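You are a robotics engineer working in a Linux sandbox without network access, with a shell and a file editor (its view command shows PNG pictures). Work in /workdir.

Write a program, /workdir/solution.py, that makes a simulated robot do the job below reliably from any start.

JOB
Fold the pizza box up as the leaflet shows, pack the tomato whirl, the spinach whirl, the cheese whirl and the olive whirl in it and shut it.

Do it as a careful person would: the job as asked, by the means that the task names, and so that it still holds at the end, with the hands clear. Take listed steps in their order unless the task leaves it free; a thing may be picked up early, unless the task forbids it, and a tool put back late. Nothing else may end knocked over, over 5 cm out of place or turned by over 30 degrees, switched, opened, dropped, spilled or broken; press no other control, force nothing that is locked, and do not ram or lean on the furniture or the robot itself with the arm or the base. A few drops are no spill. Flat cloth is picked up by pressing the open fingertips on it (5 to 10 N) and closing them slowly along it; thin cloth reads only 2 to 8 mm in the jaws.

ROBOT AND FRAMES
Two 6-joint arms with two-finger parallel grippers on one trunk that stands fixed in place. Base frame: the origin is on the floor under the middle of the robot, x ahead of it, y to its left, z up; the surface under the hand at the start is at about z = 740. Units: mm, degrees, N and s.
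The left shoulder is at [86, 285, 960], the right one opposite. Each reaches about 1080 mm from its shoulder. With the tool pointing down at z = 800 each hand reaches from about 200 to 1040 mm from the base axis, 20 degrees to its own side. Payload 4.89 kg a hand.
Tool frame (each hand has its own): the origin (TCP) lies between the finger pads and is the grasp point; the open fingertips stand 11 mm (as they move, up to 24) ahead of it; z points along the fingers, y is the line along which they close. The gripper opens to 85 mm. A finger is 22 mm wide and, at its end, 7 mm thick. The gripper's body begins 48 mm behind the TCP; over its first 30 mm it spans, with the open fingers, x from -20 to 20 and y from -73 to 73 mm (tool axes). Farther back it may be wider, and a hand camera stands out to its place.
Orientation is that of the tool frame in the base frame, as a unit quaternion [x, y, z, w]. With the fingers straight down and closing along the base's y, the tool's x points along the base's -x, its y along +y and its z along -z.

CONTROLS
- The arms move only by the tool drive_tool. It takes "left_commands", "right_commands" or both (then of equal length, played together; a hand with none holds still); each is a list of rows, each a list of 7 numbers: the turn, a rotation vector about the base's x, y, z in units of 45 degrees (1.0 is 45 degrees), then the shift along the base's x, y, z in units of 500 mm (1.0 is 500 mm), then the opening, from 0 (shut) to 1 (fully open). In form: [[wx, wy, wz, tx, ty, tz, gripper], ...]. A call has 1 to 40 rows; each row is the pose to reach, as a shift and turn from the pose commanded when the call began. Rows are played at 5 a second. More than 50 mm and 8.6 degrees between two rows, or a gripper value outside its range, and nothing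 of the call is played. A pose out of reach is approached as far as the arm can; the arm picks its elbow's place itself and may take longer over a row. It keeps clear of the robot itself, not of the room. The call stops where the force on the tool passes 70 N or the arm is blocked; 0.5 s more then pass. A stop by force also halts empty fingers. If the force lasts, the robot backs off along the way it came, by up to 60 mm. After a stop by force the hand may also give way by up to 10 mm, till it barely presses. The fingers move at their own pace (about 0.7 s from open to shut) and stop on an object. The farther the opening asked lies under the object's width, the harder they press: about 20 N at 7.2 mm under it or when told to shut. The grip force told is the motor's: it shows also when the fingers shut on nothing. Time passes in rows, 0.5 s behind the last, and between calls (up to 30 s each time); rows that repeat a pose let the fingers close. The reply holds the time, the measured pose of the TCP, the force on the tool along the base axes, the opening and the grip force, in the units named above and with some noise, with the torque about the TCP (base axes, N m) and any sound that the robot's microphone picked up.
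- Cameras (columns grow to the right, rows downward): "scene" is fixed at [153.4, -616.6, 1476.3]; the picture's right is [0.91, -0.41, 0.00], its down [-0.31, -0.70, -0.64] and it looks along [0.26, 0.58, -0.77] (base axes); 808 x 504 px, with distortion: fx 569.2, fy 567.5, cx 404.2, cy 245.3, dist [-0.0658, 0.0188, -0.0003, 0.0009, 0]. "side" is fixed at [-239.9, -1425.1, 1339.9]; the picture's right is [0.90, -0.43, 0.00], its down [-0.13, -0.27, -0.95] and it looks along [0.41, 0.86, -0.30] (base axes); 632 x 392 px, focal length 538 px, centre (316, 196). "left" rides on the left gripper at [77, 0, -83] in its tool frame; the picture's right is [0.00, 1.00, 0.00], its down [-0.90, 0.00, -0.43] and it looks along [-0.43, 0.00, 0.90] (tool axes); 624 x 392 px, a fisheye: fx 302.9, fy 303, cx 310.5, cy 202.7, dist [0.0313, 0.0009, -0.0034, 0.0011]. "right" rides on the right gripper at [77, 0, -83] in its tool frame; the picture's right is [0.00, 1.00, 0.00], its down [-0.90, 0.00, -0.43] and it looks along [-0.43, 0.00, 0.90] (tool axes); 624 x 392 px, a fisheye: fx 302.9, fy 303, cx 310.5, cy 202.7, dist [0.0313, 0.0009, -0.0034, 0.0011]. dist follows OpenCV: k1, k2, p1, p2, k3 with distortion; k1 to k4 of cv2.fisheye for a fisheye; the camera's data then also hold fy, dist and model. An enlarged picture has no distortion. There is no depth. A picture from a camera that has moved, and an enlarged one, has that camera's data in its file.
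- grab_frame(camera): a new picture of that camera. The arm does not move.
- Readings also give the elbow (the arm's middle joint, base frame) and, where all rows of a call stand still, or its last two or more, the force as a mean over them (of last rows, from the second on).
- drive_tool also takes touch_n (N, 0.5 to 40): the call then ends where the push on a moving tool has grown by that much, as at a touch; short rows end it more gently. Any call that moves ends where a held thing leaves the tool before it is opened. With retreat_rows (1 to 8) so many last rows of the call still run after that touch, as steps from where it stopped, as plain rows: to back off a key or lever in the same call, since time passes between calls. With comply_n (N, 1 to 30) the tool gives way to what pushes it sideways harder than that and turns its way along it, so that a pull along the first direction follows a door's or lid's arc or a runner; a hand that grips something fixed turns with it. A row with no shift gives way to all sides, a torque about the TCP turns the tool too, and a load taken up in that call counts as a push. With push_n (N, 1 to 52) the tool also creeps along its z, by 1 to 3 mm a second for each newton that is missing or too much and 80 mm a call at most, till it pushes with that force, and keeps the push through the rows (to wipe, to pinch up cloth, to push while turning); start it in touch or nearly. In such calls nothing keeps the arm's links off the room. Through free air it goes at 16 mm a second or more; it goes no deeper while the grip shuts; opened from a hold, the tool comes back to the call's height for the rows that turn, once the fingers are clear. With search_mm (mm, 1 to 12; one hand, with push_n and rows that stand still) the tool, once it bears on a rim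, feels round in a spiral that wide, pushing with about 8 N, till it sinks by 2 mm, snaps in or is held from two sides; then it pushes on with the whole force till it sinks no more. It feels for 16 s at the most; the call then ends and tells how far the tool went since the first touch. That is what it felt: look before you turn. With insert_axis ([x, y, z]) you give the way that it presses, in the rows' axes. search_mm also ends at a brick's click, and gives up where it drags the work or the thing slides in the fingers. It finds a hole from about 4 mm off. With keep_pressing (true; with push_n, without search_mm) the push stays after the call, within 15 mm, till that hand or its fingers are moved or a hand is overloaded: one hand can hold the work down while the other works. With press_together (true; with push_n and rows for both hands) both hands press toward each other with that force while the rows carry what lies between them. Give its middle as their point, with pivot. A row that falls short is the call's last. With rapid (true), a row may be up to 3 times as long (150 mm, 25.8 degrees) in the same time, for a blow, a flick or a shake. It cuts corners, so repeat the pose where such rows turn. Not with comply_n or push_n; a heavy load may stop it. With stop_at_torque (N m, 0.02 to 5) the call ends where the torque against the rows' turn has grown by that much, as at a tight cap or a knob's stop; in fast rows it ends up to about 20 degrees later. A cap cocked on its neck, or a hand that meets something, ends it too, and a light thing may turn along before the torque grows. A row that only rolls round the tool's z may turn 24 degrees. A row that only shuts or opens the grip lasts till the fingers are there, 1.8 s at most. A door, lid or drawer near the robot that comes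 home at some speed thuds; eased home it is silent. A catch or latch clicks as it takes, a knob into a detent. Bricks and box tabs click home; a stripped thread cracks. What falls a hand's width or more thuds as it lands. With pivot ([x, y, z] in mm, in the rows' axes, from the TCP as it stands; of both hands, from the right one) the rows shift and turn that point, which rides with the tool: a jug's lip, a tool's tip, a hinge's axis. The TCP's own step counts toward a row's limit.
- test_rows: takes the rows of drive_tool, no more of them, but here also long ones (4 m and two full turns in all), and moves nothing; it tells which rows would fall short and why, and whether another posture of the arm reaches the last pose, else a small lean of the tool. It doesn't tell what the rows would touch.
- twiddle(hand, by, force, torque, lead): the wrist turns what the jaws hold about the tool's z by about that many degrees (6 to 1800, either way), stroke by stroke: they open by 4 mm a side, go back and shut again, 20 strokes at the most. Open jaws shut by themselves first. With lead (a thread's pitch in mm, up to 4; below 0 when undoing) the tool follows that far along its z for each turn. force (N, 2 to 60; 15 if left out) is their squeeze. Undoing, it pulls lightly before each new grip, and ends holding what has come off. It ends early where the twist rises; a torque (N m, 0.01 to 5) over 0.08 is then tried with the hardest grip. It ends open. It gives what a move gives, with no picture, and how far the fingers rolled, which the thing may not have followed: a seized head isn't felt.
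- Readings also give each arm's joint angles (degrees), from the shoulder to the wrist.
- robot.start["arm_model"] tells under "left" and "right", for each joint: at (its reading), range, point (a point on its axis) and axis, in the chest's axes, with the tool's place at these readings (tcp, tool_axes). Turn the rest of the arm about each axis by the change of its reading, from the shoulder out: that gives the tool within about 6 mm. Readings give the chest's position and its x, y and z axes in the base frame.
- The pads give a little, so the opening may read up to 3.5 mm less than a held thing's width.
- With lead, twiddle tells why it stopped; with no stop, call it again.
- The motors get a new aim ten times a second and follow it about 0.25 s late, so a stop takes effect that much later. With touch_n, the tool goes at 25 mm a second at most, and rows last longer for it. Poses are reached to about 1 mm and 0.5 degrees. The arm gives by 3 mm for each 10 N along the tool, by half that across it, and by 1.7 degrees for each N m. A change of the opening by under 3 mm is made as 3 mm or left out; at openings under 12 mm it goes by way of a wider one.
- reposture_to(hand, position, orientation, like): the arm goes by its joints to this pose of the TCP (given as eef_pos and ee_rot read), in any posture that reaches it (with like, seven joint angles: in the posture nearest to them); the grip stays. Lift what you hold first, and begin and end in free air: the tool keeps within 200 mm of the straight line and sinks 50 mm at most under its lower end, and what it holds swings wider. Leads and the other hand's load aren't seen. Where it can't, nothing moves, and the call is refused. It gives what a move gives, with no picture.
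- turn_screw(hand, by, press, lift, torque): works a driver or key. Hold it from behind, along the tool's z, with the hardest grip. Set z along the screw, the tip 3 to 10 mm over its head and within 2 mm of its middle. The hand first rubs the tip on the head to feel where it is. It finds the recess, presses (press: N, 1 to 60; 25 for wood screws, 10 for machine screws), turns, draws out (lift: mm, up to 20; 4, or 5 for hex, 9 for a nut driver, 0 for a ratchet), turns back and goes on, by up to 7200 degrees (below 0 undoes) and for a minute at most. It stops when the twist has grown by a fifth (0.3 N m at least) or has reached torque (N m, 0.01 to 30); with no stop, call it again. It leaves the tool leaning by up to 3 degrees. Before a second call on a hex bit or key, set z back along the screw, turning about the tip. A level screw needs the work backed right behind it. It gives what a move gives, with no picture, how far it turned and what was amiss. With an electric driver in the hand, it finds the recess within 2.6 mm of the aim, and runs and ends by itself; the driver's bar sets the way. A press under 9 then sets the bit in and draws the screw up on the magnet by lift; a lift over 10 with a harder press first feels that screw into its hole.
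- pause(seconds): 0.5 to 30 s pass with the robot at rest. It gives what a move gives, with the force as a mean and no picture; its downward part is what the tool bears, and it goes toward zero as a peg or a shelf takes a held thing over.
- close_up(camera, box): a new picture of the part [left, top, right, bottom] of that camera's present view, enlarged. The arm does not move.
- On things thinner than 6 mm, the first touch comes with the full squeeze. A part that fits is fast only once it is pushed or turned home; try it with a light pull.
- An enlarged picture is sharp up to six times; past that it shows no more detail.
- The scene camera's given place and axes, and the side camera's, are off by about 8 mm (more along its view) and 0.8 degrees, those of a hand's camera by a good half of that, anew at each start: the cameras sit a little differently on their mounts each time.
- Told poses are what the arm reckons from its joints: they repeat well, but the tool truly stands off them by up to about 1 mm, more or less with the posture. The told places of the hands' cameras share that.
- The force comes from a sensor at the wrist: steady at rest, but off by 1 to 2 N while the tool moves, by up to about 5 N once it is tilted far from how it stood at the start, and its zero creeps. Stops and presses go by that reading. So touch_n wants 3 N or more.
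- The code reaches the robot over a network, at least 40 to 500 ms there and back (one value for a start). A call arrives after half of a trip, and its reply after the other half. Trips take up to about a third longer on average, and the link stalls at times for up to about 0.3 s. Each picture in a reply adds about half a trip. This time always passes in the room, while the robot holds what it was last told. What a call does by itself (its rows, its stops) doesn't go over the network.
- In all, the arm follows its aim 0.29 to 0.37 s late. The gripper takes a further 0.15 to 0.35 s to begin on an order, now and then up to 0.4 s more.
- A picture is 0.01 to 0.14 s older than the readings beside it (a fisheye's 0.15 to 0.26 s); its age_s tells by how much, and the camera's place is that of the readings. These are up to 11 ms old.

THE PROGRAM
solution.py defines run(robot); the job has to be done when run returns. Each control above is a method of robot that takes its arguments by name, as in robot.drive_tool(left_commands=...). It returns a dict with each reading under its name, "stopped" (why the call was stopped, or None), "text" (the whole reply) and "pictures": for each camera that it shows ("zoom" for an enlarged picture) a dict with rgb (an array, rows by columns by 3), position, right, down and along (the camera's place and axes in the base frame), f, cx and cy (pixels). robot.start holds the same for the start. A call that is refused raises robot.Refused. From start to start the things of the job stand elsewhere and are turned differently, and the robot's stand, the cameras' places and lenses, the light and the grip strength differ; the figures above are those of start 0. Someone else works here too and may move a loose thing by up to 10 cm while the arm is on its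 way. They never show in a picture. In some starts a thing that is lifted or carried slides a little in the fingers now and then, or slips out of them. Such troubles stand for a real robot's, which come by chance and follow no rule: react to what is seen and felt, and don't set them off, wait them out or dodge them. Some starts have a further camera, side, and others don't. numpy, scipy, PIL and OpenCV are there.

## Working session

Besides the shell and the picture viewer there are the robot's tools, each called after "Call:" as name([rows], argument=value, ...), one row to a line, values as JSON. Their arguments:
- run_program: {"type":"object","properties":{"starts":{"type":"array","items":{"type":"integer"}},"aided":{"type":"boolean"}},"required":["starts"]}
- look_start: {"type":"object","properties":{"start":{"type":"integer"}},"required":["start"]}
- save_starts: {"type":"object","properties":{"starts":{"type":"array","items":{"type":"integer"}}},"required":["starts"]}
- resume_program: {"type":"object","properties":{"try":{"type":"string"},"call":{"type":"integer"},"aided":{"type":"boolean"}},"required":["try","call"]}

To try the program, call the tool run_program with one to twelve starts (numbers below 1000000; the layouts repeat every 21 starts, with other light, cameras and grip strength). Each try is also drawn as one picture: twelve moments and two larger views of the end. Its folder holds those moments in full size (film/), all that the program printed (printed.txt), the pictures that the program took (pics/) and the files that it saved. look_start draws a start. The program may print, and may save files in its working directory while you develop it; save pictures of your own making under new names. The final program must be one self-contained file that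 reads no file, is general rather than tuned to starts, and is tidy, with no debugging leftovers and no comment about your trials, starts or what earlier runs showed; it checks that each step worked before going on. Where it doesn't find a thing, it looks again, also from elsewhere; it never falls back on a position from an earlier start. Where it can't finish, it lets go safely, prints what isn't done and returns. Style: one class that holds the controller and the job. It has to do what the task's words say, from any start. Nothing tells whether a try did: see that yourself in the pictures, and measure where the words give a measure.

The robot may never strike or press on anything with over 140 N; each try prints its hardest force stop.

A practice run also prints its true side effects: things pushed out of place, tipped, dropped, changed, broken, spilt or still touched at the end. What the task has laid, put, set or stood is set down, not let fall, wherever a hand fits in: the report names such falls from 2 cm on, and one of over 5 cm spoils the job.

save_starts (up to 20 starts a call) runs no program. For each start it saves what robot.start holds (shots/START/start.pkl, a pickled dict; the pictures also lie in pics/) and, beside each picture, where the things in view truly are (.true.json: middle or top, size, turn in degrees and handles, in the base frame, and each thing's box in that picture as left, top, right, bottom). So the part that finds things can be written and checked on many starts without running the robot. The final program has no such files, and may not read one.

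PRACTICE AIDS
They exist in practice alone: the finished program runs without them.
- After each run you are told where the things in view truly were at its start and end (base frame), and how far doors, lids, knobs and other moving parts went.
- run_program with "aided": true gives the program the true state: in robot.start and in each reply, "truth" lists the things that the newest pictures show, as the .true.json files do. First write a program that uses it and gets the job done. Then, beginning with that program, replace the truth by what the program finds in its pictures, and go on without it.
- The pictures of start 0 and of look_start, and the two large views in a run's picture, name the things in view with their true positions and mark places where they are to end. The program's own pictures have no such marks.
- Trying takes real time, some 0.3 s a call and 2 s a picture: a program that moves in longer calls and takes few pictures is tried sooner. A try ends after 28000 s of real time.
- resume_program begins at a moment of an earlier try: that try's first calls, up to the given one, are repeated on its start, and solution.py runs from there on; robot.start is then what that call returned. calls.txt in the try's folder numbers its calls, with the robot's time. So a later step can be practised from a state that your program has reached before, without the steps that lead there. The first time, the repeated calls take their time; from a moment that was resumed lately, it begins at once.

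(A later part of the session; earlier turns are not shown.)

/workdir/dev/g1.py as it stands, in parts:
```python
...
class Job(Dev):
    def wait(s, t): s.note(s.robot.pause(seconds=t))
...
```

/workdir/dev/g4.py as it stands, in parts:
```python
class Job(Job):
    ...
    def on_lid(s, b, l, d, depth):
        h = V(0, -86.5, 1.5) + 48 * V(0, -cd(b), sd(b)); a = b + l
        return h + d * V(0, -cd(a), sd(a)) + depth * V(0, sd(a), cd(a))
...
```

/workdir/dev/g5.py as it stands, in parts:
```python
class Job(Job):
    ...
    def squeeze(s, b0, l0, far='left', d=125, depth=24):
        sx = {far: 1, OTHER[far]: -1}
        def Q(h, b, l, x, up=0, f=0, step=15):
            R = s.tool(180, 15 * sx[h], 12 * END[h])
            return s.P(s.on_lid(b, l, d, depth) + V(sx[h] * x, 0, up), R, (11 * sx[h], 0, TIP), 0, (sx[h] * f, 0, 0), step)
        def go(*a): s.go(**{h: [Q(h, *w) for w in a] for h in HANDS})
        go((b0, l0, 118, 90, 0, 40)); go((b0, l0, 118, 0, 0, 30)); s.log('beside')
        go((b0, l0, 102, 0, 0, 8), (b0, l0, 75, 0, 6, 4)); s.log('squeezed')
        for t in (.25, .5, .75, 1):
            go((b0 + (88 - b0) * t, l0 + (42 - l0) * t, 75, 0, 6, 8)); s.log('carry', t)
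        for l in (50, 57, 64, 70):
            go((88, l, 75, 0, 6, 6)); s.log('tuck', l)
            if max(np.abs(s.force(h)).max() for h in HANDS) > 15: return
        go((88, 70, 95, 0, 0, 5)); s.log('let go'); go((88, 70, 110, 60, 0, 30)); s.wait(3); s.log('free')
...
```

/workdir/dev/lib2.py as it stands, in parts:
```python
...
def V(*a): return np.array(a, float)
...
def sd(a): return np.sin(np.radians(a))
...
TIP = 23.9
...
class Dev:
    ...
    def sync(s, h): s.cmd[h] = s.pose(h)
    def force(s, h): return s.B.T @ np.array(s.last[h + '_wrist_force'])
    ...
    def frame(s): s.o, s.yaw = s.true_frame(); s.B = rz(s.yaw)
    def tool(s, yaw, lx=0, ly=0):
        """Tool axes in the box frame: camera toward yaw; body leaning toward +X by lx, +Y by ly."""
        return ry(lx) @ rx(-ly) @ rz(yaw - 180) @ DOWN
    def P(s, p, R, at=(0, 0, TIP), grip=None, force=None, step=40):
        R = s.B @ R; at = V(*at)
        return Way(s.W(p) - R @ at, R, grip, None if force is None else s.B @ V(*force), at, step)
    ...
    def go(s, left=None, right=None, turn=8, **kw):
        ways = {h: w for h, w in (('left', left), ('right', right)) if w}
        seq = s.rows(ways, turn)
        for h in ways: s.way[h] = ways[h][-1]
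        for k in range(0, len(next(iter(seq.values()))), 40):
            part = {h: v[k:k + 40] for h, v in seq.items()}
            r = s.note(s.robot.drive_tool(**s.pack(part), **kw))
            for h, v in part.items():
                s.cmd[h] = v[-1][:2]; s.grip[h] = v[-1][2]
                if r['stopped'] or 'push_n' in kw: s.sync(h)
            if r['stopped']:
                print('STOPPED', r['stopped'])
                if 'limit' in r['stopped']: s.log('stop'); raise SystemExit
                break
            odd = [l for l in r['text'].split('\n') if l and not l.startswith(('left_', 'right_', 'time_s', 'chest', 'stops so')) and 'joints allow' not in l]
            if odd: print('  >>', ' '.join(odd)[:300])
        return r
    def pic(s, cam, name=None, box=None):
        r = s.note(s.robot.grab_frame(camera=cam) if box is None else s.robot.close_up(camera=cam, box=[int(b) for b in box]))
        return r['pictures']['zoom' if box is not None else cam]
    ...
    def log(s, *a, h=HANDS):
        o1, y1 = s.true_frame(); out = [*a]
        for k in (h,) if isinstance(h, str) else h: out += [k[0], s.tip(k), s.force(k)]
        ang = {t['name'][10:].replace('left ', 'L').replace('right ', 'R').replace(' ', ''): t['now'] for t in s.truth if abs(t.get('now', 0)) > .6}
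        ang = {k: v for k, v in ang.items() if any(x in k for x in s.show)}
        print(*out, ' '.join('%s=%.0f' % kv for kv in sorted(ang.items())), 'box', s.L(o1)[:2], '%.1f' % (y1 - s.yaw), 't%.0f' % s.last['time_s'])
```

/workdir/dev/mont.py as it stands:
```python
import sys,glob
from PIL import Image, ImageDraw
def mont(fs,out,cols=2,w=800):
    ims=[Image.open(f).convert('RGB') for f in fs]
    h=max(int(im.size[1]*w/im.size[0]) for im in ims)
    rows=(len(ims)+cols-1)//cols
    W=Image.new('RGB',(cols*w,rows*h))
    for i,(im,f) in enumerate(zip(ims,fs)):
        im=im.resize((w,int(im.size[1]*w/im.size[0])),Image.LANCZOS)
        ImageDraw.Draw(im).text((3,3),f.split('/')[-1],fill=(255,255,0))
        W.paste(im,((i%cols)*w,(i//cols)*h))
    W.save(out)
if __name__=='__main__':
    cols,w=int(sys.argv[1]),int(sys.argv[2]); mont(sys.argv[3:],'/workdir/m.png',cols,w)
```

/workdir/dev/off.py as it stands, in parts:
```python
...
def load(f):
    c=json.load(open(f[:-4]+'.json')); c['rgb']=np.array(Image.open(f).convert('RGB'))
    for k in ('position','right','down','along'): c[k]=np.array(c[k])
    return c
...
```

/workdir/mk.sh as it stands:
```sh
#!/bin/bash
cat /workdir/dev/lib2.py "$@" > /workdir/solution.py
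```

View /workdir/m.png

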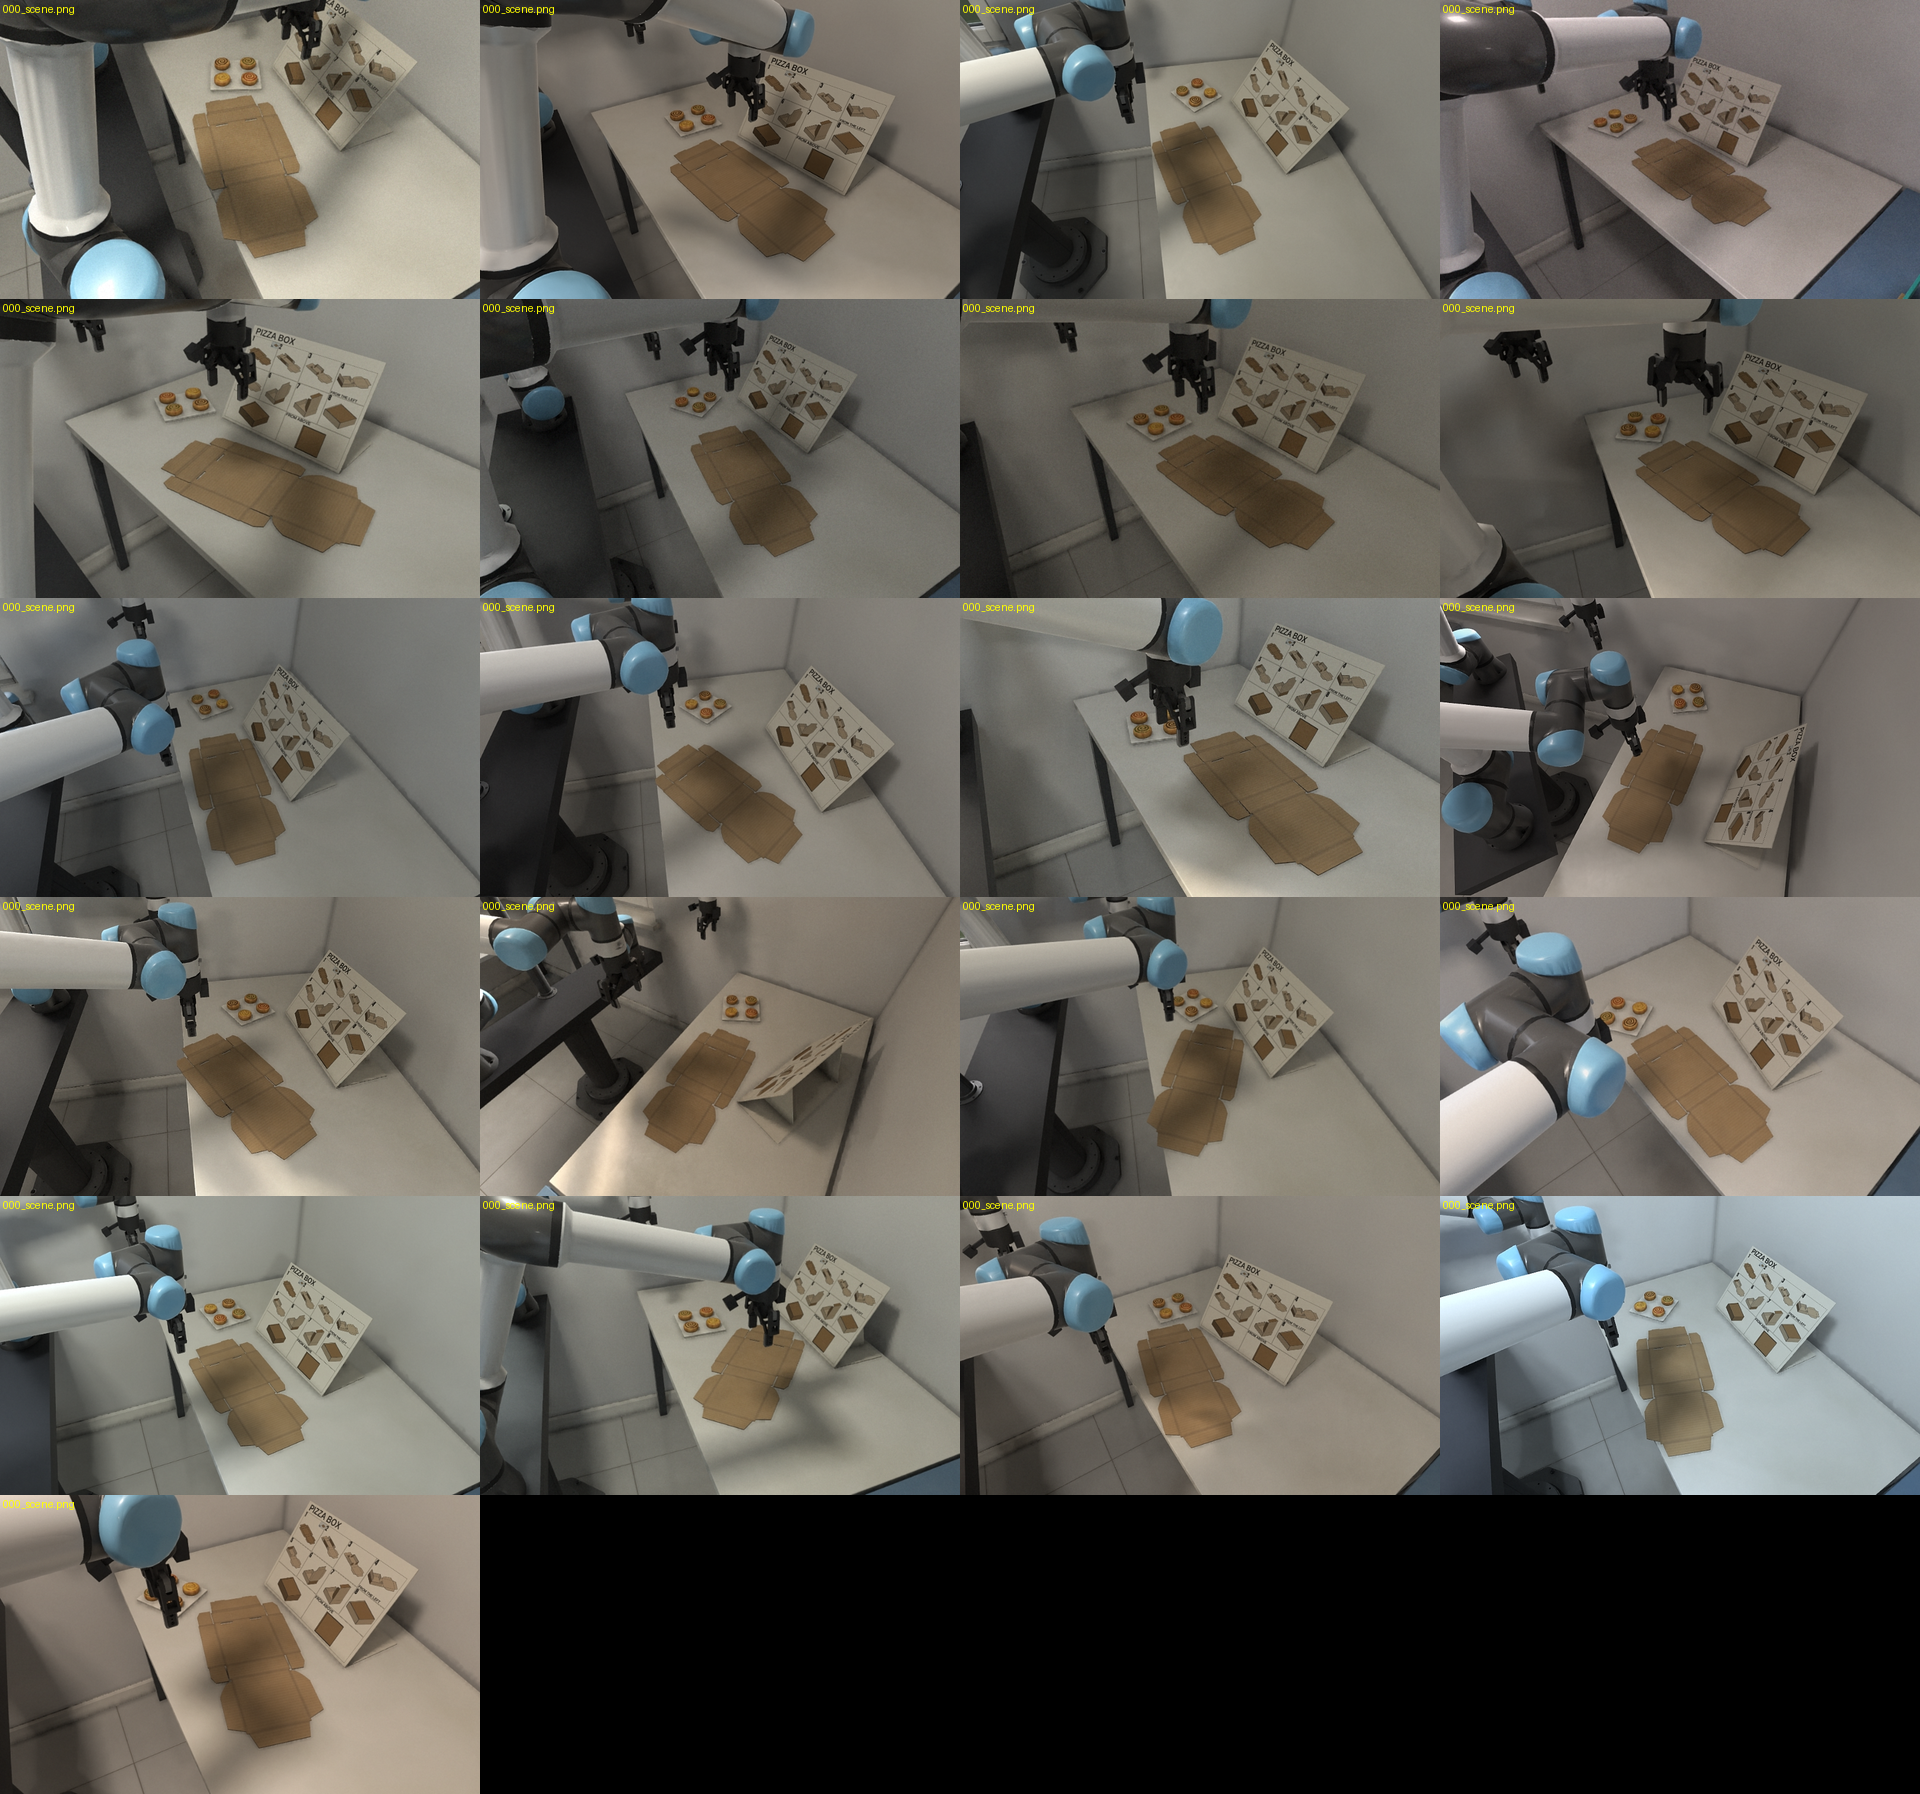

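```bash
cd /workdir; sed -n 138,160p runs/037_start5/calls.txt
cat > dev/g6.py <<'E'
def run(robot):
    d = s = Job(robot); d.pic('scene'); d.pic('left'); d.pic('right'); d.frame(); d.show = ['wing', 'flap', 'lid', 'backwall']
    s.go(left=[s.P((-120, -50, 260), s.tool(180), grip=0)], right=[s.P((0, -330, 280), s.tool(180), grip=0)])
    s.squeeze(40, 6, 'right')
    s.pic('left'); s.pic('right')
E
python3 - <<'E'
import re
p='/workdir/dev/lib2.py'; t=open(p).read()
t=t.replace("if r['stopped'] or 'push_n' in kw: s.sync(h)","if r['stopped'] or 'push_n' in kw or h + ' hand out of reach' in r['text']: s.sync(h)")
open(p,'w').write(t)
p='/workdir/dev/g5.py'; t=open(p).read()
t=t.replace("s.log('carry', t)","s.pic('left'); s.log('carry', t)").replace("s.log('tuck', l)","s.pic('left'); s.log('tuck', l)").replace("s.log('squeezed')","s.pic('left'); s.pic('right'); s.log('squeezed')")
open(p,'w').write(t)
E
./mk.sh dev/g1.py dev/g3.py dev/g4.py dev/g5.py dev/g6.py
```

```text
138 350.5 s drive_tool
139 354.5 s drive_tool
140 354.7 s grab_frame
141 356.9 s drive_tool
142 359.7 s drive_tool
143 359.9 s grab_frame
144 360.2 s grab_frame
145 360.4 s grab_frame
146 363.4 s drive_tool
147 364.9 s drive_tool
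148 367.7 s drive_tool
149 370.1 s drive_tool
150 372.3 s drive_tool
151 374.6 s drive_tool
152 376.9 s drive_tool
153 378.5 s drive_tool
154 380.0 s drive_tool
155 381.5 s drive_tool
156 383.0 s drive_tool
157 383.2 s grab_frame
158 383.5 s grab_frame
```

Call:
resume_program(try="037_start5", call=145, aided=true)

```text
start 5: the program ran to its end; ended at 397 s after 30 calls; force stops 0; side effects: none; picture: runs/038_start5/film.png
truly, at the start (base frame, mm): pizza box middle [621.0, -59.0, 741.0], turned 176.0 degrees; tomato whirl middle [577.0, 349.0, 761.0], turned 125.0 degrees; pizza box inside top [621.0, -61.0, 743.0], turned 176.0 degrees; spinach whirl middle [626.0, 279.0, 761.0], turned -165.0 degrees; cheese whirl middle [651.0, 401.0, 761.0], turned -95.0 degrees; olive whirl middle [700.0, 330.0, 761.0], turned -25.0 degrees; cooling board middle [638.0, 340.0, 745.0], turned 125.0 degrees; pizza box right side middle [516.0, -52.0, 741.0], turned to 0.0 degrees (shut 90.0, open 0.0); pizza box right back ear middle [509.0, -162.0, 741.0], turned to 0.0 degrees (shut 90.0, open 0.0); pizza box back wall middle [614.0, -170.0, 741.0], turned to -0.0 degrees (shut 90.0, open 0.0); pizza box right front ear middle [524.0, 60.0, 741.0], turned to -0.0 degrees (shut 90.0, open 0.0); pizza box front wall middle [629.0, 51.0, 741.0], turned to -0.0 degrees (shut 90.0, open 0.0); pizza box wall top middle [631.0, 78.0, 741.0], turned to -0.0 degrees (shut 90.0, open 0.0); pizza box left side middle [727.0, -67.0, 741.0], turned to 0.0 degrees (shut 90.0, open 0.0); pizza box inner wall middle [633.0, 105.0, 741.0], turned to 0.0 degrees (shut 90.0, open 0.0); pizza box left back ear middle [719.0, -177.0, 741.0], turned to 0.0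 degrees (shut 90.0, open 0.0)
truly, at the end (base frame, mm): pizza box middle [616.0, -39.0, 741.0], turned 175.0 degrees; tomato whirl middle [645.0, -76.0, 754.0], turned 130.0 degrees; pizza box inside top [615.0, -41.0, 743.0], turned 175.0 degrees; spinach whirl middle [579.0, -71.0, 754.0], turned -159.0 degrees; cheese whirl middle [651.0, -10.0, 754.0], turned -91.0 degrees; olive whirl middle [585.0, -4.0, 754.0], turned -20.0 degrees; pizza box left lid wing middle [693.0, -50.0, 819.0], turned to 86.9 degrees (shut 90.0, open 0.0); pizza box right lid wing middle [537.0, -37.0, 819.0], turned to 86.9 degrees (shut 90.0, open 0.0); pizza box lid flap middle [621.0, 23.0, 861.0], turned to 88.0 degrees (shut 90.0, open 0.0); pizza box left side middle [697.0, -46.0, 766.0], turned to 89.1 degrees (shut 90.0, open 0.0); pizza box right side middle [534.0, -32.0, 766.0], turned to 89.1 degrees (shut 90.0, open 0.0); pizza box lid middle [614.0, -56.0, 833.0], turned to 56.9 degrees (shut 90.0, open 0.0); pizza box wall top middle [622.0, 44.0, 790.0], turned to 89.0 degrees (shut 90.0, open 0.0); pizza box left back ear middle [663.0, -126.0, 766.0], turned to 90.0 degrees (shut 90.0, open 0.0); pizza box right back ear middle [554.0, -117.0, 766.0], turned to 90.0 degrees (shut 90.0, open 0.0); pizza box inner wall middle [622.0, 41.0, 766.0], turned to 90.2 degrees (shut 90.0, open 0.0)
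truly, parts that move: pizza box right side turns from 90 (shut) to 0 (open) degrees: 0 at the start, 0 to 89.1 on the way, 89.1 at the end; pizza box right back ear turns from 90 (shut) to 0 (open) degrees: 0 at the start, 0 to 90.1 on the way, 90 at the end; pizza box back wall turns from 90 (shut) to 0 (open) degrees: -0 at the start, -0 to 78.3 on the way, 78.3 at the end; pizza box right front ear turns from 90 (shut) to 0 (open) degrees: -0 at the start, -0 to 89.6 on the way, 89.6 at the end; pizza box front wall turns from 90 (shut) to 0 (open) degrees: -0 at the start, -0 to 89.4 on the way, 89.4 at the end; pizza box wall top turns from 90 (shut) to 0 (open) degrees: -0 at the start, -0 to 89.1 on the way, 89 at the end; pizza box left side turns from 90 (shut) to 0 (open) degrees: 0 at the start, 0 to 89.1 on the way, 89.1 at the end; pizza box inner wall turns from 90 (shut) to 0 (open) degrees: 0 at the start, 0 to 90.2 on the way, 90.2 at the end
beside l [-117.9 -193.3  139.3] [ 0.5 -1.8 -0.6] r [ 118.8 -192.7  139.2] [-1.3 -0.4  0.6] Llidwing=52 Rlidwing=52 backwall=40 lid=6 lidflap=88 box [ 0.1 -0.1] -0.1 t368
squeezed l [ -74.2 -192.8  138.9] [-4.3 -1.  -0.4] r [  73.7 -193.1  139. ] [ 3.6 -0.7 -0.3] Llidwing=98 Rlidwing=99 backwall=37 lid=7 lidflap=88 box [-0.2  0.6] -0.3 t371
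carry 0.25 l [ -73.8 -142.9  163.5] [-4.4 -1.7 -0.4] r [  73.2 -142.6  163.9] [ 2.4 -0.4 -0.2] Llidwing=97 Rlidwing=100 backwall=52 lid=8 lidflap=88 box [-1.2  8.1] 0.1 t374
carry 0.5 l [-73.6 -88.6 170.8] [-2.8 -1.5  0.7] r [ 73.5 -88.2 170.5] [ 2.2 -1.6  1.4] Llidwing=97 Rlidwing=100 backwall=64 lid=16 lidflap=88 box [-0.8  8.6] -0.3 t376
carry 0.75 l [-73.7 -35.1 158.8] [-3.2 -1.6  0.1] r [ 73.1 -34.9 159.1] [ 1.5 -1.5  1.4] Llidwing=97 Rlidwing=99 backwall=78 lid=21 lidflap=88 box [-0.8  8.6] -0.3 t379
carry 1 l [-73.7  10.6 130. ] [-2.7 -1.3  0.4] r [ 73.1   9.9 130.3] [ 1.6 -1.4  1.4] Llidwing=97 Rlidwing=99 lid=28 lidflap=88 box [-1.  10.5] -0.3 t382
tuck 50 l [-73.5  20.9 115.8] [-2.5 -1.1  0. ] r [ 72.7  21.  115.6] [ 1.3 -0.9  1.3] Llidwing=97 Rlidwing=98 lid=36 lidflap=88 box [-1.  10.5] -0.3 t383
tuck 57 l [-73.5  28.2 102.5] [-2.5 -0.9  0.7] r [ 73.   28.  102.1] [ 1.1 -0.3  1.3] Llidwing=97 Rlidwing=98 lid=43 lidflap=88 box [-1.  10.5] -0.3 t385
tuck 64 l [-73.4  33.4  88. ] [-1.4 -0.5  0.4] r [72.9 33.4 87.5] [ 1.4 -0.5  1.2] Llidwing=97 Rlidwing=98 lid=51 lidflap=88 box [-1.   9.9] 0.0 t387
tuck 70 l [-73.3  36.7  74.2] [-2.6 -2.  -0.2] r [73.3 36.9 74. ] [ 1.7 -0.5  1.6] Llidwing=97 Rlidwing=98 lid=57 lidflap=88 box [-1.   9.6] -0.3 t389
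let go l [-94.9  36.2  73.9] [ 0.9 -1.6  0. ] r [94.8 36.9 74.2] [-2.  -0.6  0.4] Llidwing=87 Rlidwing=87 lid=57 lidflap=88 box [-0.3  9.9] 0.0 t391
free l [-110.4   36.7  133.5] [-0.1 -0.9 -0.5] r [109.8  36.8 134.2] [-1.6 -0.4 -0.1] Llidwing=87 Rlidwing=87 lid=57 lidflap=88 box [-0.3  9.9] 0.0 t396
```

```bash
cd /workdir
cat > dev/g6.py <<'E'
class Job(Job):
    def shut(s):
        RL, RR = s.tool(90, 0, 20), s.tool(-90, 0, -18)
        def Lp(y, z, f=None, step=40): return s.P((0, y, z), RL, (-11, 0, TIP), 0, f, step)
        def Rp(l, up=0, f=0, d=105, step=8): return s.P(s.on_lid(90, l, d, -1.5) + V(0, 0, up), RR, (11 if l > 72 else -11, 0, TIP), 0, (0, 0, f), step)
        def Rp(l, up=0, f=0, d=100, step=8): return s.P(s.on_lid(90, l, d, -1.5) + V(0, 0, up + 11 * abs(sd(72 - l))), RR, (0, 0, TIP), 0, (0, 0, f), step)
        s.go(left=[Lp(-120, 230), Lp(120, 200), Lp(110, 75), Lp(75, 62)], right=[s.P((100, -60, 220), RR), Rp(45, 60, step=40), Rp(45, 60, step=40), Rp(45, 15, step=40)])
        s.go(left=[Lp(75, 55.7, (0, 0, 10), 3)]); s.pic('left'); s.log('horn')
        for l in (57, 64, 70, 75, 79, 82):
            s.go(right=[Rp(l, 0, 3)]); s.pic('left'); s.log('down', l)
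            if np.abs(s.force('right')).max() > 20: return
        s.go(left=[Lp(75, 57, None, 3), Lp(95, 60, None, 8), Lp(120, 120)]); s.pic('left'); s.log('out')
        for l in (86, 90):
            s.go(right=[Rp(l, 0, 5)]); s.pic('left'); s.log('down', l)
        s.go(right=[Rp(91, 0, 12)]); s.wait(6); s.pic('left'); s.log('home')
        s.go(right=[Rp(90, 10), Rp(90, 120, step=40)]); s.pic('left'); s.pic('right'); s.log('free')
        for k in range(3): s.wait(15); s.pic('left'); s.pic('right'); s.log('later')
def run(robot):
    d = s = Job(robot); d.pic('scene'); d.pic('left'); d.pic('right'); d.frame(); d.show = ['wing', 'flap', 'lid', 'backwall']
    s.go(left=[s.P((-120, 30, 230), s.tool(135), grip=0)], right=[s.P((110, 0, 220), s.tool(225), grip=0)])
    s.shut()
E
./mk.sh dev/g1.py dev/g3.py dev/g4.py dev/g5.py dev/g6.py; tail -3 runs/038_start5/calls.txt
```

```text
173 396.0 s pause
174 396.2 s grab_frame
175 396.6 s grab_frame
```

Call:
resume_program(try="038_start5", call=174, aided=true)

```text
start 5: the program ran to its end; ended at 402 s after 5 calls; force stops 1, the hardest at 70 N; side effects: none; picture: runs/039_start5/film.png
truly, at the start (base frame, mm): pizza box middle [621.0, -59.0, 741.0], turned 176.0 degrees; tomato whirl middle [577.0, 349.0, 761.0], turned 125.0 degrees; pizza box inside top [621.0, -61.0, 743.0], turned 176.0 degrees; spinach whirl middle [626.0, 279.0, 761.0], turned -165.0 degrees; cheese whirl middle [651.0, 401.0, 761.0], turned -95.0 degrees; olive whirl middle [700.0, 330.0, 761.0], turned -25.0 degrees; cooling board middle [638.0, 340.0, 745.0], turned 125.0 degrees; pizza box right side middle [516.0, -52.0, 741.0], turned to 0.0 degrees (shut 90.0, open 0.0); pizza box right back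 ear middle [509.0, -162.0, 741.0], turned to 0.0 degrees (shut 90.0, open 0.0); pizza box back wall middle [614.0, -170.0, 741.0], turned to -0.0 degrees (shut 90.0, open 0.0); pizza box right front ear middle [524.0, 60.0, 741.0], turned to -0.0 degrees (shut 90.0, open 0.0); pizza box front wall middle [629.0, 51.0, 741.0], turned to -0.0 degrees (shut 90.0, open 0.0); pizza box wall top middle [631.0, 78.0, 741.0], turned to -0.0 degrees (shut 90.0, open 0.0); pizza box left side middle [727.0, -67.0, 741.0], turned to 0.0 degrees (shut 90.0, open 0.0); pizza box inner wall middle [633.0, 105.0, 741.0], turned to 0.0 degrees (shut 90.0, open 0.0); pizza box left back ear middle [719.0, -177.0, 741.0], turned to 0.0 degrees (shut 90.0, open 0.0)
truly, at the end (base frame, mm): pizza box middle [616.0, -39.0, 741.0], turned 175.0 degrees; spinach whirl middle [579.0, -71.0, 754.0], turned -159.0 degrees; cheese whirl middle [651.0, -10.0, 754.0], turned -91.0 degrees; olive whirl middle [585.0, -4.0, 754.0], turned -20.0 degrees; pizza box lid middle [614.0, -56.0, 833.0], turned to 56.9 degrees (shut 90.0, open 0.0); pizza box left lid wing middle [693.0, -50.0, 819.0], turned to 86.9 degrees (shut 90.0, open 0.0); pizza box lid flap middle [621.0, 23.0, 861.0], turned to 88.0 degrees (shut 90.0, open 0.0); pizza box right lid wing middle [537.0, -37.0, 819.0], turned to 86.9 degrees (shut 90.0, open 0.0); pizza box back wall middle [609.0, -125.0, 766.0], turned to 90.5 degrees (shut 90.0, open 0.0); pizza box right back ear middle [554.0, -117.0, 766.0], turned to 90.0 degrees (shut 90.0, open 0.0); pizza box left side middle [697.0, -46.0, 766.0], turned to 89.1 degrees (shut 90.0, open 0.0); pizza box right side middle [534.0, -32.0, 766.0], turned to 89.1 degrees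 (shut 90.0, open 0.0); pizza box wall top middle [622.0, 44.0, 790.0], turned to 89.0 degrees (shut 90.0, open 0.0); pizza box inner wall middle [622.0, 41.0, 766.0], turned to 90.2 degrees (shut 90.0, open 0.0); pizza box front wall middle [623.0, 48.0, 766.0], turned to 89.4 degrees (shut 90.0, open 0.0); box leaflet middle [927.0, 86.0, 873.0], turned -84.0 degrees
truly, parts that move: pizza box right side turns from 90 (shut) to 0 (open) degrees: 0 at the start, 0 to 89.1 on the way, 89.1 at the end; pizza box right back ear turns from 90 (shut) to 0 (open) degrees: 0 at the start, 0 to 90 on the way, 90 at the end; pizza box back wall turns from 90 (shut) to 0 (open) degrees: -0 at the start, -0 to 90.5 on the way, 90.5 at the end; pizza box right front ear turns from 90 (shut) to 0 (open) degrees: -0 at the start, -0 to 89.6 on the way, 89.6 at the end; pizza box front wall turns from 90 (shut) to 0 (open) degrees: -0 at the start, -0 to 89.4 on the way, 89.4 at the end; pizza box wall top turns from 90 (shut) to 0 (open) degrees: -0 at the start, -0 to 89 on the way, 89 at the end; pizza box left side turns from 90 (shut) to 0 (open) degrees: 0 at the start, 0 to 89.1 on the way, 89.1 at the end; pizza box inner wall turns from 90 (shut) to 0 (open) degrees: 0 at the start, 0 to 90.2 on the way, 90.2 at the end
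STOPPED stopped in row 10 (right hand): the force on the tool passed its limit at 70 N (the readings are from after the stop) (hand on the other arm); the commanded pose is now the measured one
stop l [-10.6 -95.9 225.4] [-1.5 11.8  1.5] r [ 98.5 -55.6 217.2] [  2.5 -16.    0.1] Llidwing=87 Rlidwing=87 backwall=90 lid=57 lidflap=88 box [0. 0.] 0.0 t402
```

```bash
cd /workdir; sed -i 's/left=\[Lp(-120, 230), Lp(120, 200)/left=[s.P((-120, 130, 210), RL), Lp(130, 200)/; s/s.P((100, -60, 220), RR)/s.P((100, -90, 220), RR)/' dev/g6.py; ./mk.sh dev/g1.py dev/g3.py dev/g4.py dev/g5.py dev/g6.py
```

```text
(no output)
```

Call:
resume_program(try="038_start5", call=174, aided=true)

```text
start 5: the program ran to its end; ended at 481 s after 40 calls; force stops 0; side effects: none; picture: runs/040_start5/film.png
truly, at the start (base frame, mm): pizza box middle [621.0, -59.0, 741.0], turned 176.0 degrees; tomato whirl middle [577.0, 349.0, 761.0], turned 125.0 degrees; pizza box inside top [621.0, -61.0, 743.0], turned 176.0 degrees; spinach whirl middle [626.0, 279.0, 761.0], turned -165.0 degrees; cheese whirl middle [651.0, 401.0, 761.0], turned -95.0 degrees; olive whirl middle [700.0, 330.0, 761.0], turned -25.0 degrees; cooling board middle [638.0, 340.0, 745.0], turned 125.0 degrees; pizza box right side middle [516.0, -52.0, 741.0], turned to 0.0 degrees (shut 90.0, open 0.0); pizza box right back ear middle [509.0, -162.0, 741.0], turned to 0.0 degrees (shut 90.0, open 0.0); pizza box back wall middle [614.0, -170.0, 741.0], turned to -0.0 degrees (shut 90.0, open 0.0); pizza box right front ear middle [524.0, 60.0, 741.0], turned to -0.0 degrees (shut 90.0, open 0.0); pizza box front wall middle [629.0, 51.0, 741.0], turned to -0.0 degrees (shut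 90.0, open 0.0); pizza box wall top middle [631.0, 78.0, 741.0], turned to -0.0 degrees (shut 90.0, open 0.0); pizza box left side middle [727.0, -67.0, 741.0], turned to 0.0 degrees (shut 90.0, open 0.0); pizza box inner wall middle [633.0, 105.0, 741.0], turned to 0.0 degrees (shut 90.0, open 0.0); pizza box left back ear middle [719.0, -177.0, 741.0], turned to 0.0 degrees (shut 90.0, open 0.0)
truly, at the end (base frame, mm): pizza box inside top [616.0, -40.0, 743.0], turned 175.0 degrees; pizza box wall top middle [623.0, 45.0, 790.0], turned to 88.9 degrees (shut 90.0, open 0.0); pizza box front wall middle [623.0, 48.0, 766.0], turned to 89.4 degrees (shut 90.0, open 0.0); pizza box inner wall middle [623.0, 41.0, 766.0], turned to 90.2 degrees (shut 90.0, open 0.0); pizza box lid flap middle [622.0, 37.0, 763.0], turned to 89.9 degrees (shut 90.0, open 0.0); pizza box lid middle [616.0, -43.0, 786.0], turned to 91.8 degrees (shut 90.0, open 0.0); pizza box right lid wing middle [538.0, -34.0, 767.0], turned to 87.7 degrees (shut 90.0, open 0.0); pizza box left lid wing middle [693.0, -47.0, 767.0], turned to 87.7 degrees (shut 90.0, open 0.0); pizza box right side middle [535.0, -32.0, 766.0], turned to 89.4 degrees (shut 90.0, open 0.0); pizza box left side middle [697.0, -45.0, 766.0], turned to 89.4 degrees (shut 90.0, open 0.0); pizza box back wall middle [609.0, -125.0, 766.0], turned to 90.5 degrees (shut 90.0, open 0.0); cooling board middle [638.0, 340.0, 745.0], turned 125.0 degrees; box leaflet middle [927.0, 86.0, 873.0], turned -84.0 degrees
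truly, parts that move: pizza box right side turns from 90 (shut) to 0 (open) degrees: 0 at the start, 0 to 89.4 on the way, 89.4 at the end; pizza box right back ear turns from 90 (shut) to 0 (open) degrees: 0 at the start, 0 to 90 on the way, 90 at the end; pizza box back wall turns from 90 (shut) to 0 (open) degrees: -0 at the start, -0 to 90.5 on the way, 90.5 at the end; pizza box right front ear turns from 90 (shut) to 0 (open) degrees: -0 at the start, -0 to -0 on the way, -0 at the end; pizza box front wall turns from 90 (shut) to 0 (open) degrees: -0 at the start, -0 to 89.4 on the way, 89.4 at the end; pizza box wall top turns from 90 (shut) to 0 (open) degrees: -0 at the start, -0 to 89 on the way, 88.9 at the end; pizza box left side turns from 90 (shut) to 0 (open) degrees: 0 at the start, 0 to 89.4 on the way, 89.4 at the end; pizza box inner wall turns from 90 (shut) to 0 (open) degrees: 0 at the start, 0 to 90.2 on the way, 90.2 at the end
horn l [-0.9 74.9 54.9] [-1.4 -1.9  9.1] r [ -0.5 -17.  141.4] [-0.4 -0.3  0.2] Llidwing=87 Rlidwing=87 backwall=90 lid=57 lidflap=88 box [ 0.  -0.2] -0.2 t406
down 57 l [-0.8 74.9 54.9] [-1.4 -1.7  9.5] r [ -0.4  -4.1 107.2] [-0.6 -2.3  1.5] Llidwing=87 Rlidwing=87 backwall=90 lid=57 lidflap=88 box [ 0.  -0.2] -0.2 t408
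down 64 l [-0.8 74.9 54.9] [-1.  -2.3  9.4] r [-0.6  2.7 95.3] [ 0.1 -0.4  2.7] Llidwing=87 Rlidwing=87 backwall=90 lid=64 lidflap=88 box [ 0.2 -0.2] -0.2 t409
down 70 l [-0.8 75.1 54.8] [-0.7 -2.2  9. ] r [-0.8  6.3 84.8] [-1.9 -1.8  3.6] Llidwing=87 Rlidwing=87 backwall=90 lid=70 lidflap=94 box [ 0.2 -0.2] -0.2 t411
down 75 l [-0.7 75.1 54.8] [-1.3 -1.4  9. ] r [-0.6  8.8 76. ] [ 0.2 -1.   2.8] Llidwing=87 Rlidwing=87 backwall=90 lid=75 lidflap=101 box [ 0.2 -0.2] -0.2 t412
down 79 l [-0.7 75.1 54.8] [-1.  -1.6  9.3] r [-0.3 10.5 70.9] [-1.3 -2.7  3.1] Llidwing=87 Rlidwing=87 backwall=90 lid=79 lidflap=102 box [ 0.2 -0.2] -0.2 t414
down 82 l [-0.7 75.1 54.8] [-0.9 -1.2  8.9] r [-0.4 11.3 66.9] [-1.6 -2.3  4.3] Llidwing=87 Rlidwing=87 backwall=90 lid=81 lidflap=103 box [ 0.2 -0.2] -0.2 t415
out l [ -0.2 119.9 120.3] [ 0.7 -2.1  0.1] r [-0.3 11.6 65.5] [-1.1 -1.9  1.2] Llidwing=88 Rlidwing=88 backwall=90 lid=82 lidflap=95 box [0.2 0.2] 0.0 t418
down 86 l [ -0.  120.1 120.6] [ 1.2 -1.6 -0.4] r [-0.7 12.7 59. ] [-0.3 -0.4  2.7] Llidwing=88 Rlidwing=88 backwall=90 lid=87 lidflap=93 box [0.2 0.2] 0.0 t419
down 90 l [ -0.  120.1 120.7] [ 0.7 -2.1 -0.3] r [-0.6 12.8 53.3] [-1.1 -0.5  4.1] Llidwing=88 Rlidwing=88 backwall=90 lid=90 lidflap=90 box [0.2 0.2] 0.0 t421
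home l [ -0.1 120.1 120.7] [ 0.6 -1.5 -0.2] r [-0.5 12.9 50.5] [ 0.  -1.8  9.2] Llidwing=88 Rlidwing=88 backwall=90 lid=92 lidflap=90 box [0.2 0.2] 0.0 t429
free l [ -0.1 120.  120.6] [ 0.9 -1.7 -0.3] r [ -0.8  13.7 174.6] [-0.1 -0.9 -0.5] Llidwing=88 Rlidwing=88 backwall=90 lid=92 lidflap=90 box [0.2 0.2] 0.0 t431
later l [ -0.  120.  120.6] [ 0.9 -1.5 -0.1] r [ -0.7  13.9 174.7] [-0.5 -0.6 -0.5] Llidwing=88 Rlidwing=88 backwall=90 lid=92 lidflap=90 box [0.2 0.2] 0.0 t448
later l [ -0.  120.  120.6] [ 1.2 -1.9 -0.3] r [ -0.7  13.9 174.7] [-0.4 -0.6 -0.6] Llidwing=88 Rlidwing=88 backwall=90 lid=92 lidflap=90 box [0.2 0.2] 0.0 t464
later l [ -0.  120.  120.6] [ 1.1 -1.6  0. ] r [ -0.7  13.9 174.7] [-0.2 -0.8 -0.6] Llidwing=88 Rlidwing=88 backwall=90 lid=92 lidflap=90 box [0.2 0.2] 0.0 t480
```

```bash
cd /workdir; ls runs/040_start5/pics | grep png | tr '\n' ' '; python3 dev/mont.py 3 624 $(ls runs/040_start5/pics/*left.png | sed -n '2,4p;9p;14p') $(ls runs/040_start5/pics/*right.png | tail -1)
```

```text
220_left.png 221_scene.png 222_left.png 223_right.png 227_left.png 229_left.png 231_left.png 233_left.png 235_left.png 237_left.png 239_left.png 242_left.png 244_left.png 246_left.png 249_left.png 251_left.png 252_right.png 255_left.png 256_right.png 258_left.png 259_right.png 262_left.png 263_right.png 
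```

View /workdir/m.png

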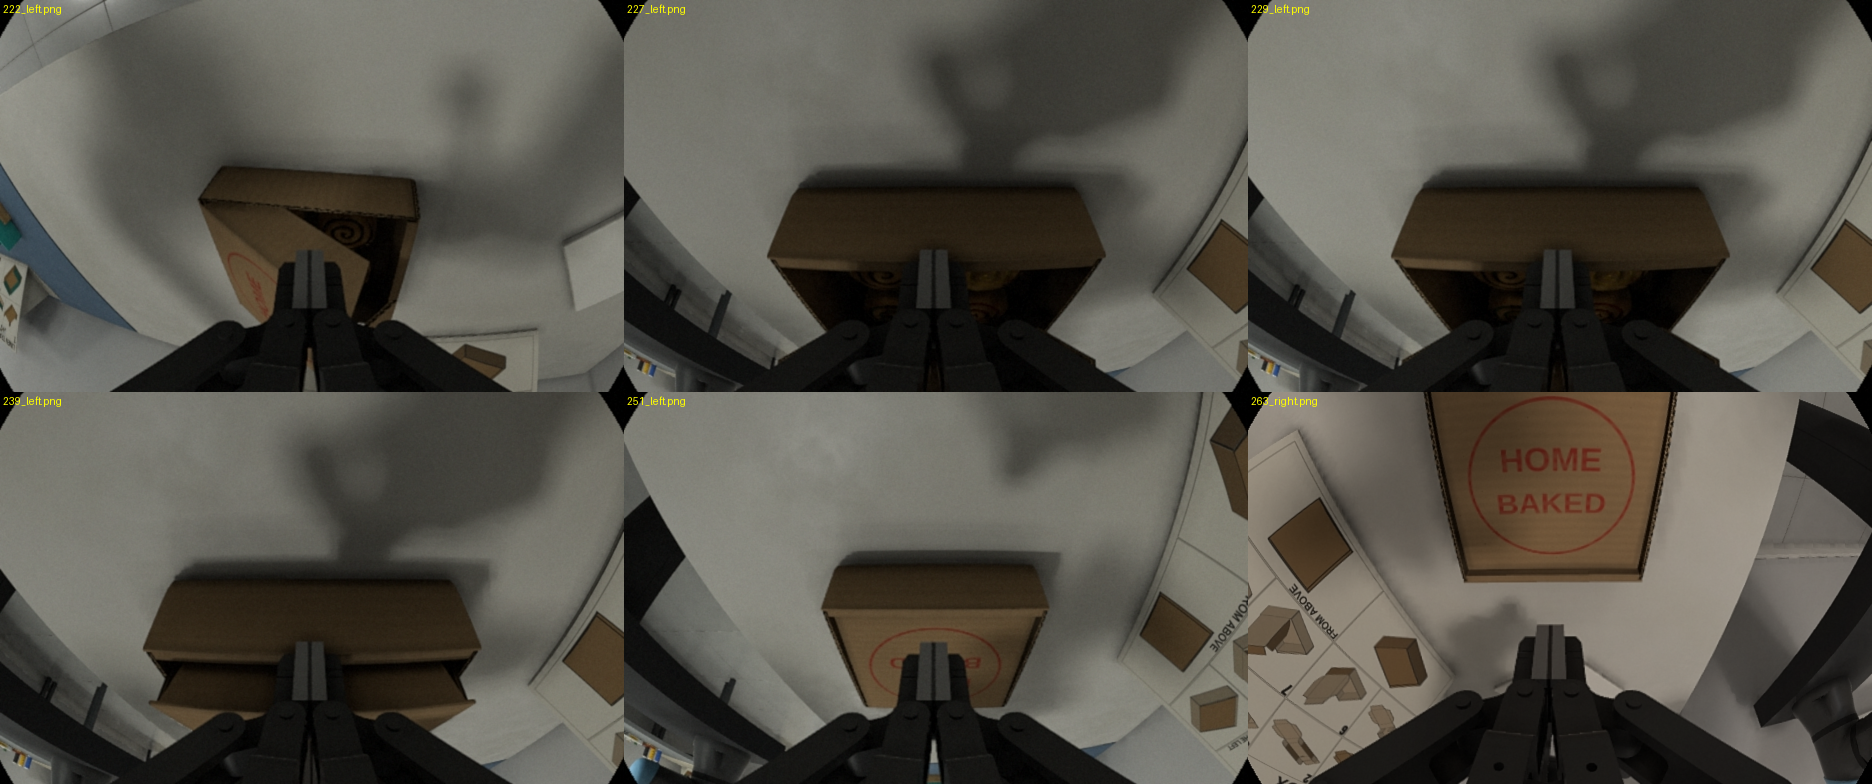

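```bash
cd /workdir; ls shots/5 shots/5/pics; python3 - <<'E'
import json,glob,numpy as np
from collections import defaultdict
S=defaultdict(set); Z=set()
for f in glob.glob('shots/*/pics/*.true.json'):
    d=json.load(open(f)); d=d if isinstance(d,list) else d.get('things')
    for t in d:
        S[t['name']].add(tuple(t.get('size',[])))
        if t['name']=='pizza box': Z.add(t['centre'][2])
print(Z)
for k,v in S.items(): print(k,v)
print(json.load(open('shots/5/pics/000_scene.true.json'))[:9] if isinstance(json.load(open('shots/5/pics/000_scene.true.json')),list) else list(json.load(open('shots/5/pics/000_scene.true.json')).keys()))
print(open('shots/5/pics/000_right.json').read())
E
```

```text
shots/5:
pics
start.pkl

shots/5/pics:
000_left.json
000_left.png
000_left.true.json
000_right.json
000_right.png
000_right.true.json
000_scene.json
000_scene.png
000_scene.true.json
000_side.json
000_side.png
000_side.true.json
{741.0}
pizza box {(163.0, 173.0, 3.0)}
tomato whirl {(54.0, 54.0, 23.0)}
pizza box inside {(136.0, 136.0)}
spinach whirl {(54.0, 54.0, 23.0)}
cheese whirl {(54.0, 54.0, 23.0)}
olive whirl {(54.0, 54.0, 23.0)}
pizza box right back ear {()}
pizza box right side {()}
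pizza box right lid wing {()}
pizza box back wall {()}
pizza box lid {()}
pizza box right front ear {()}
cooling board {(160.0, 170.0, 10.0)}
pizza box front wall {()}
pizza box lid flap {()}
pizza box left back ear {()}
pizza box wall top {()}
pizza box left side {()}
pizza box inner wall {()}
pizza box left lid wing {()}
pizza box left front ear {()}
box leaflet {(420.0, 193.0, 265.0)}
['time_s', 'things']
{"position": [480.1, -60.9, 1156.0], "right": [0.0, 1.0, 0.0007], "down": [0.9026, -0.0003, 0.4305], "along": [0.4305, 0.0007, -0.9026], "f": 302.9, "cx": 310.5, "cy": 202.7, "fy": 303.0, "dist": [0.0313, 0.0009, -0.0034, 0.0011], "model": "fisheye", "age_s": 0.206}
```

```bash
cd /workdir; python3 dev/mont.py 6 312 $(for s in 0 1 2 3 7 8 9 11 13 15 17 20; do ls shots/$s/pics/*left.png shots/$s/pics/*right.png; done)
```

```text
(no output)
```

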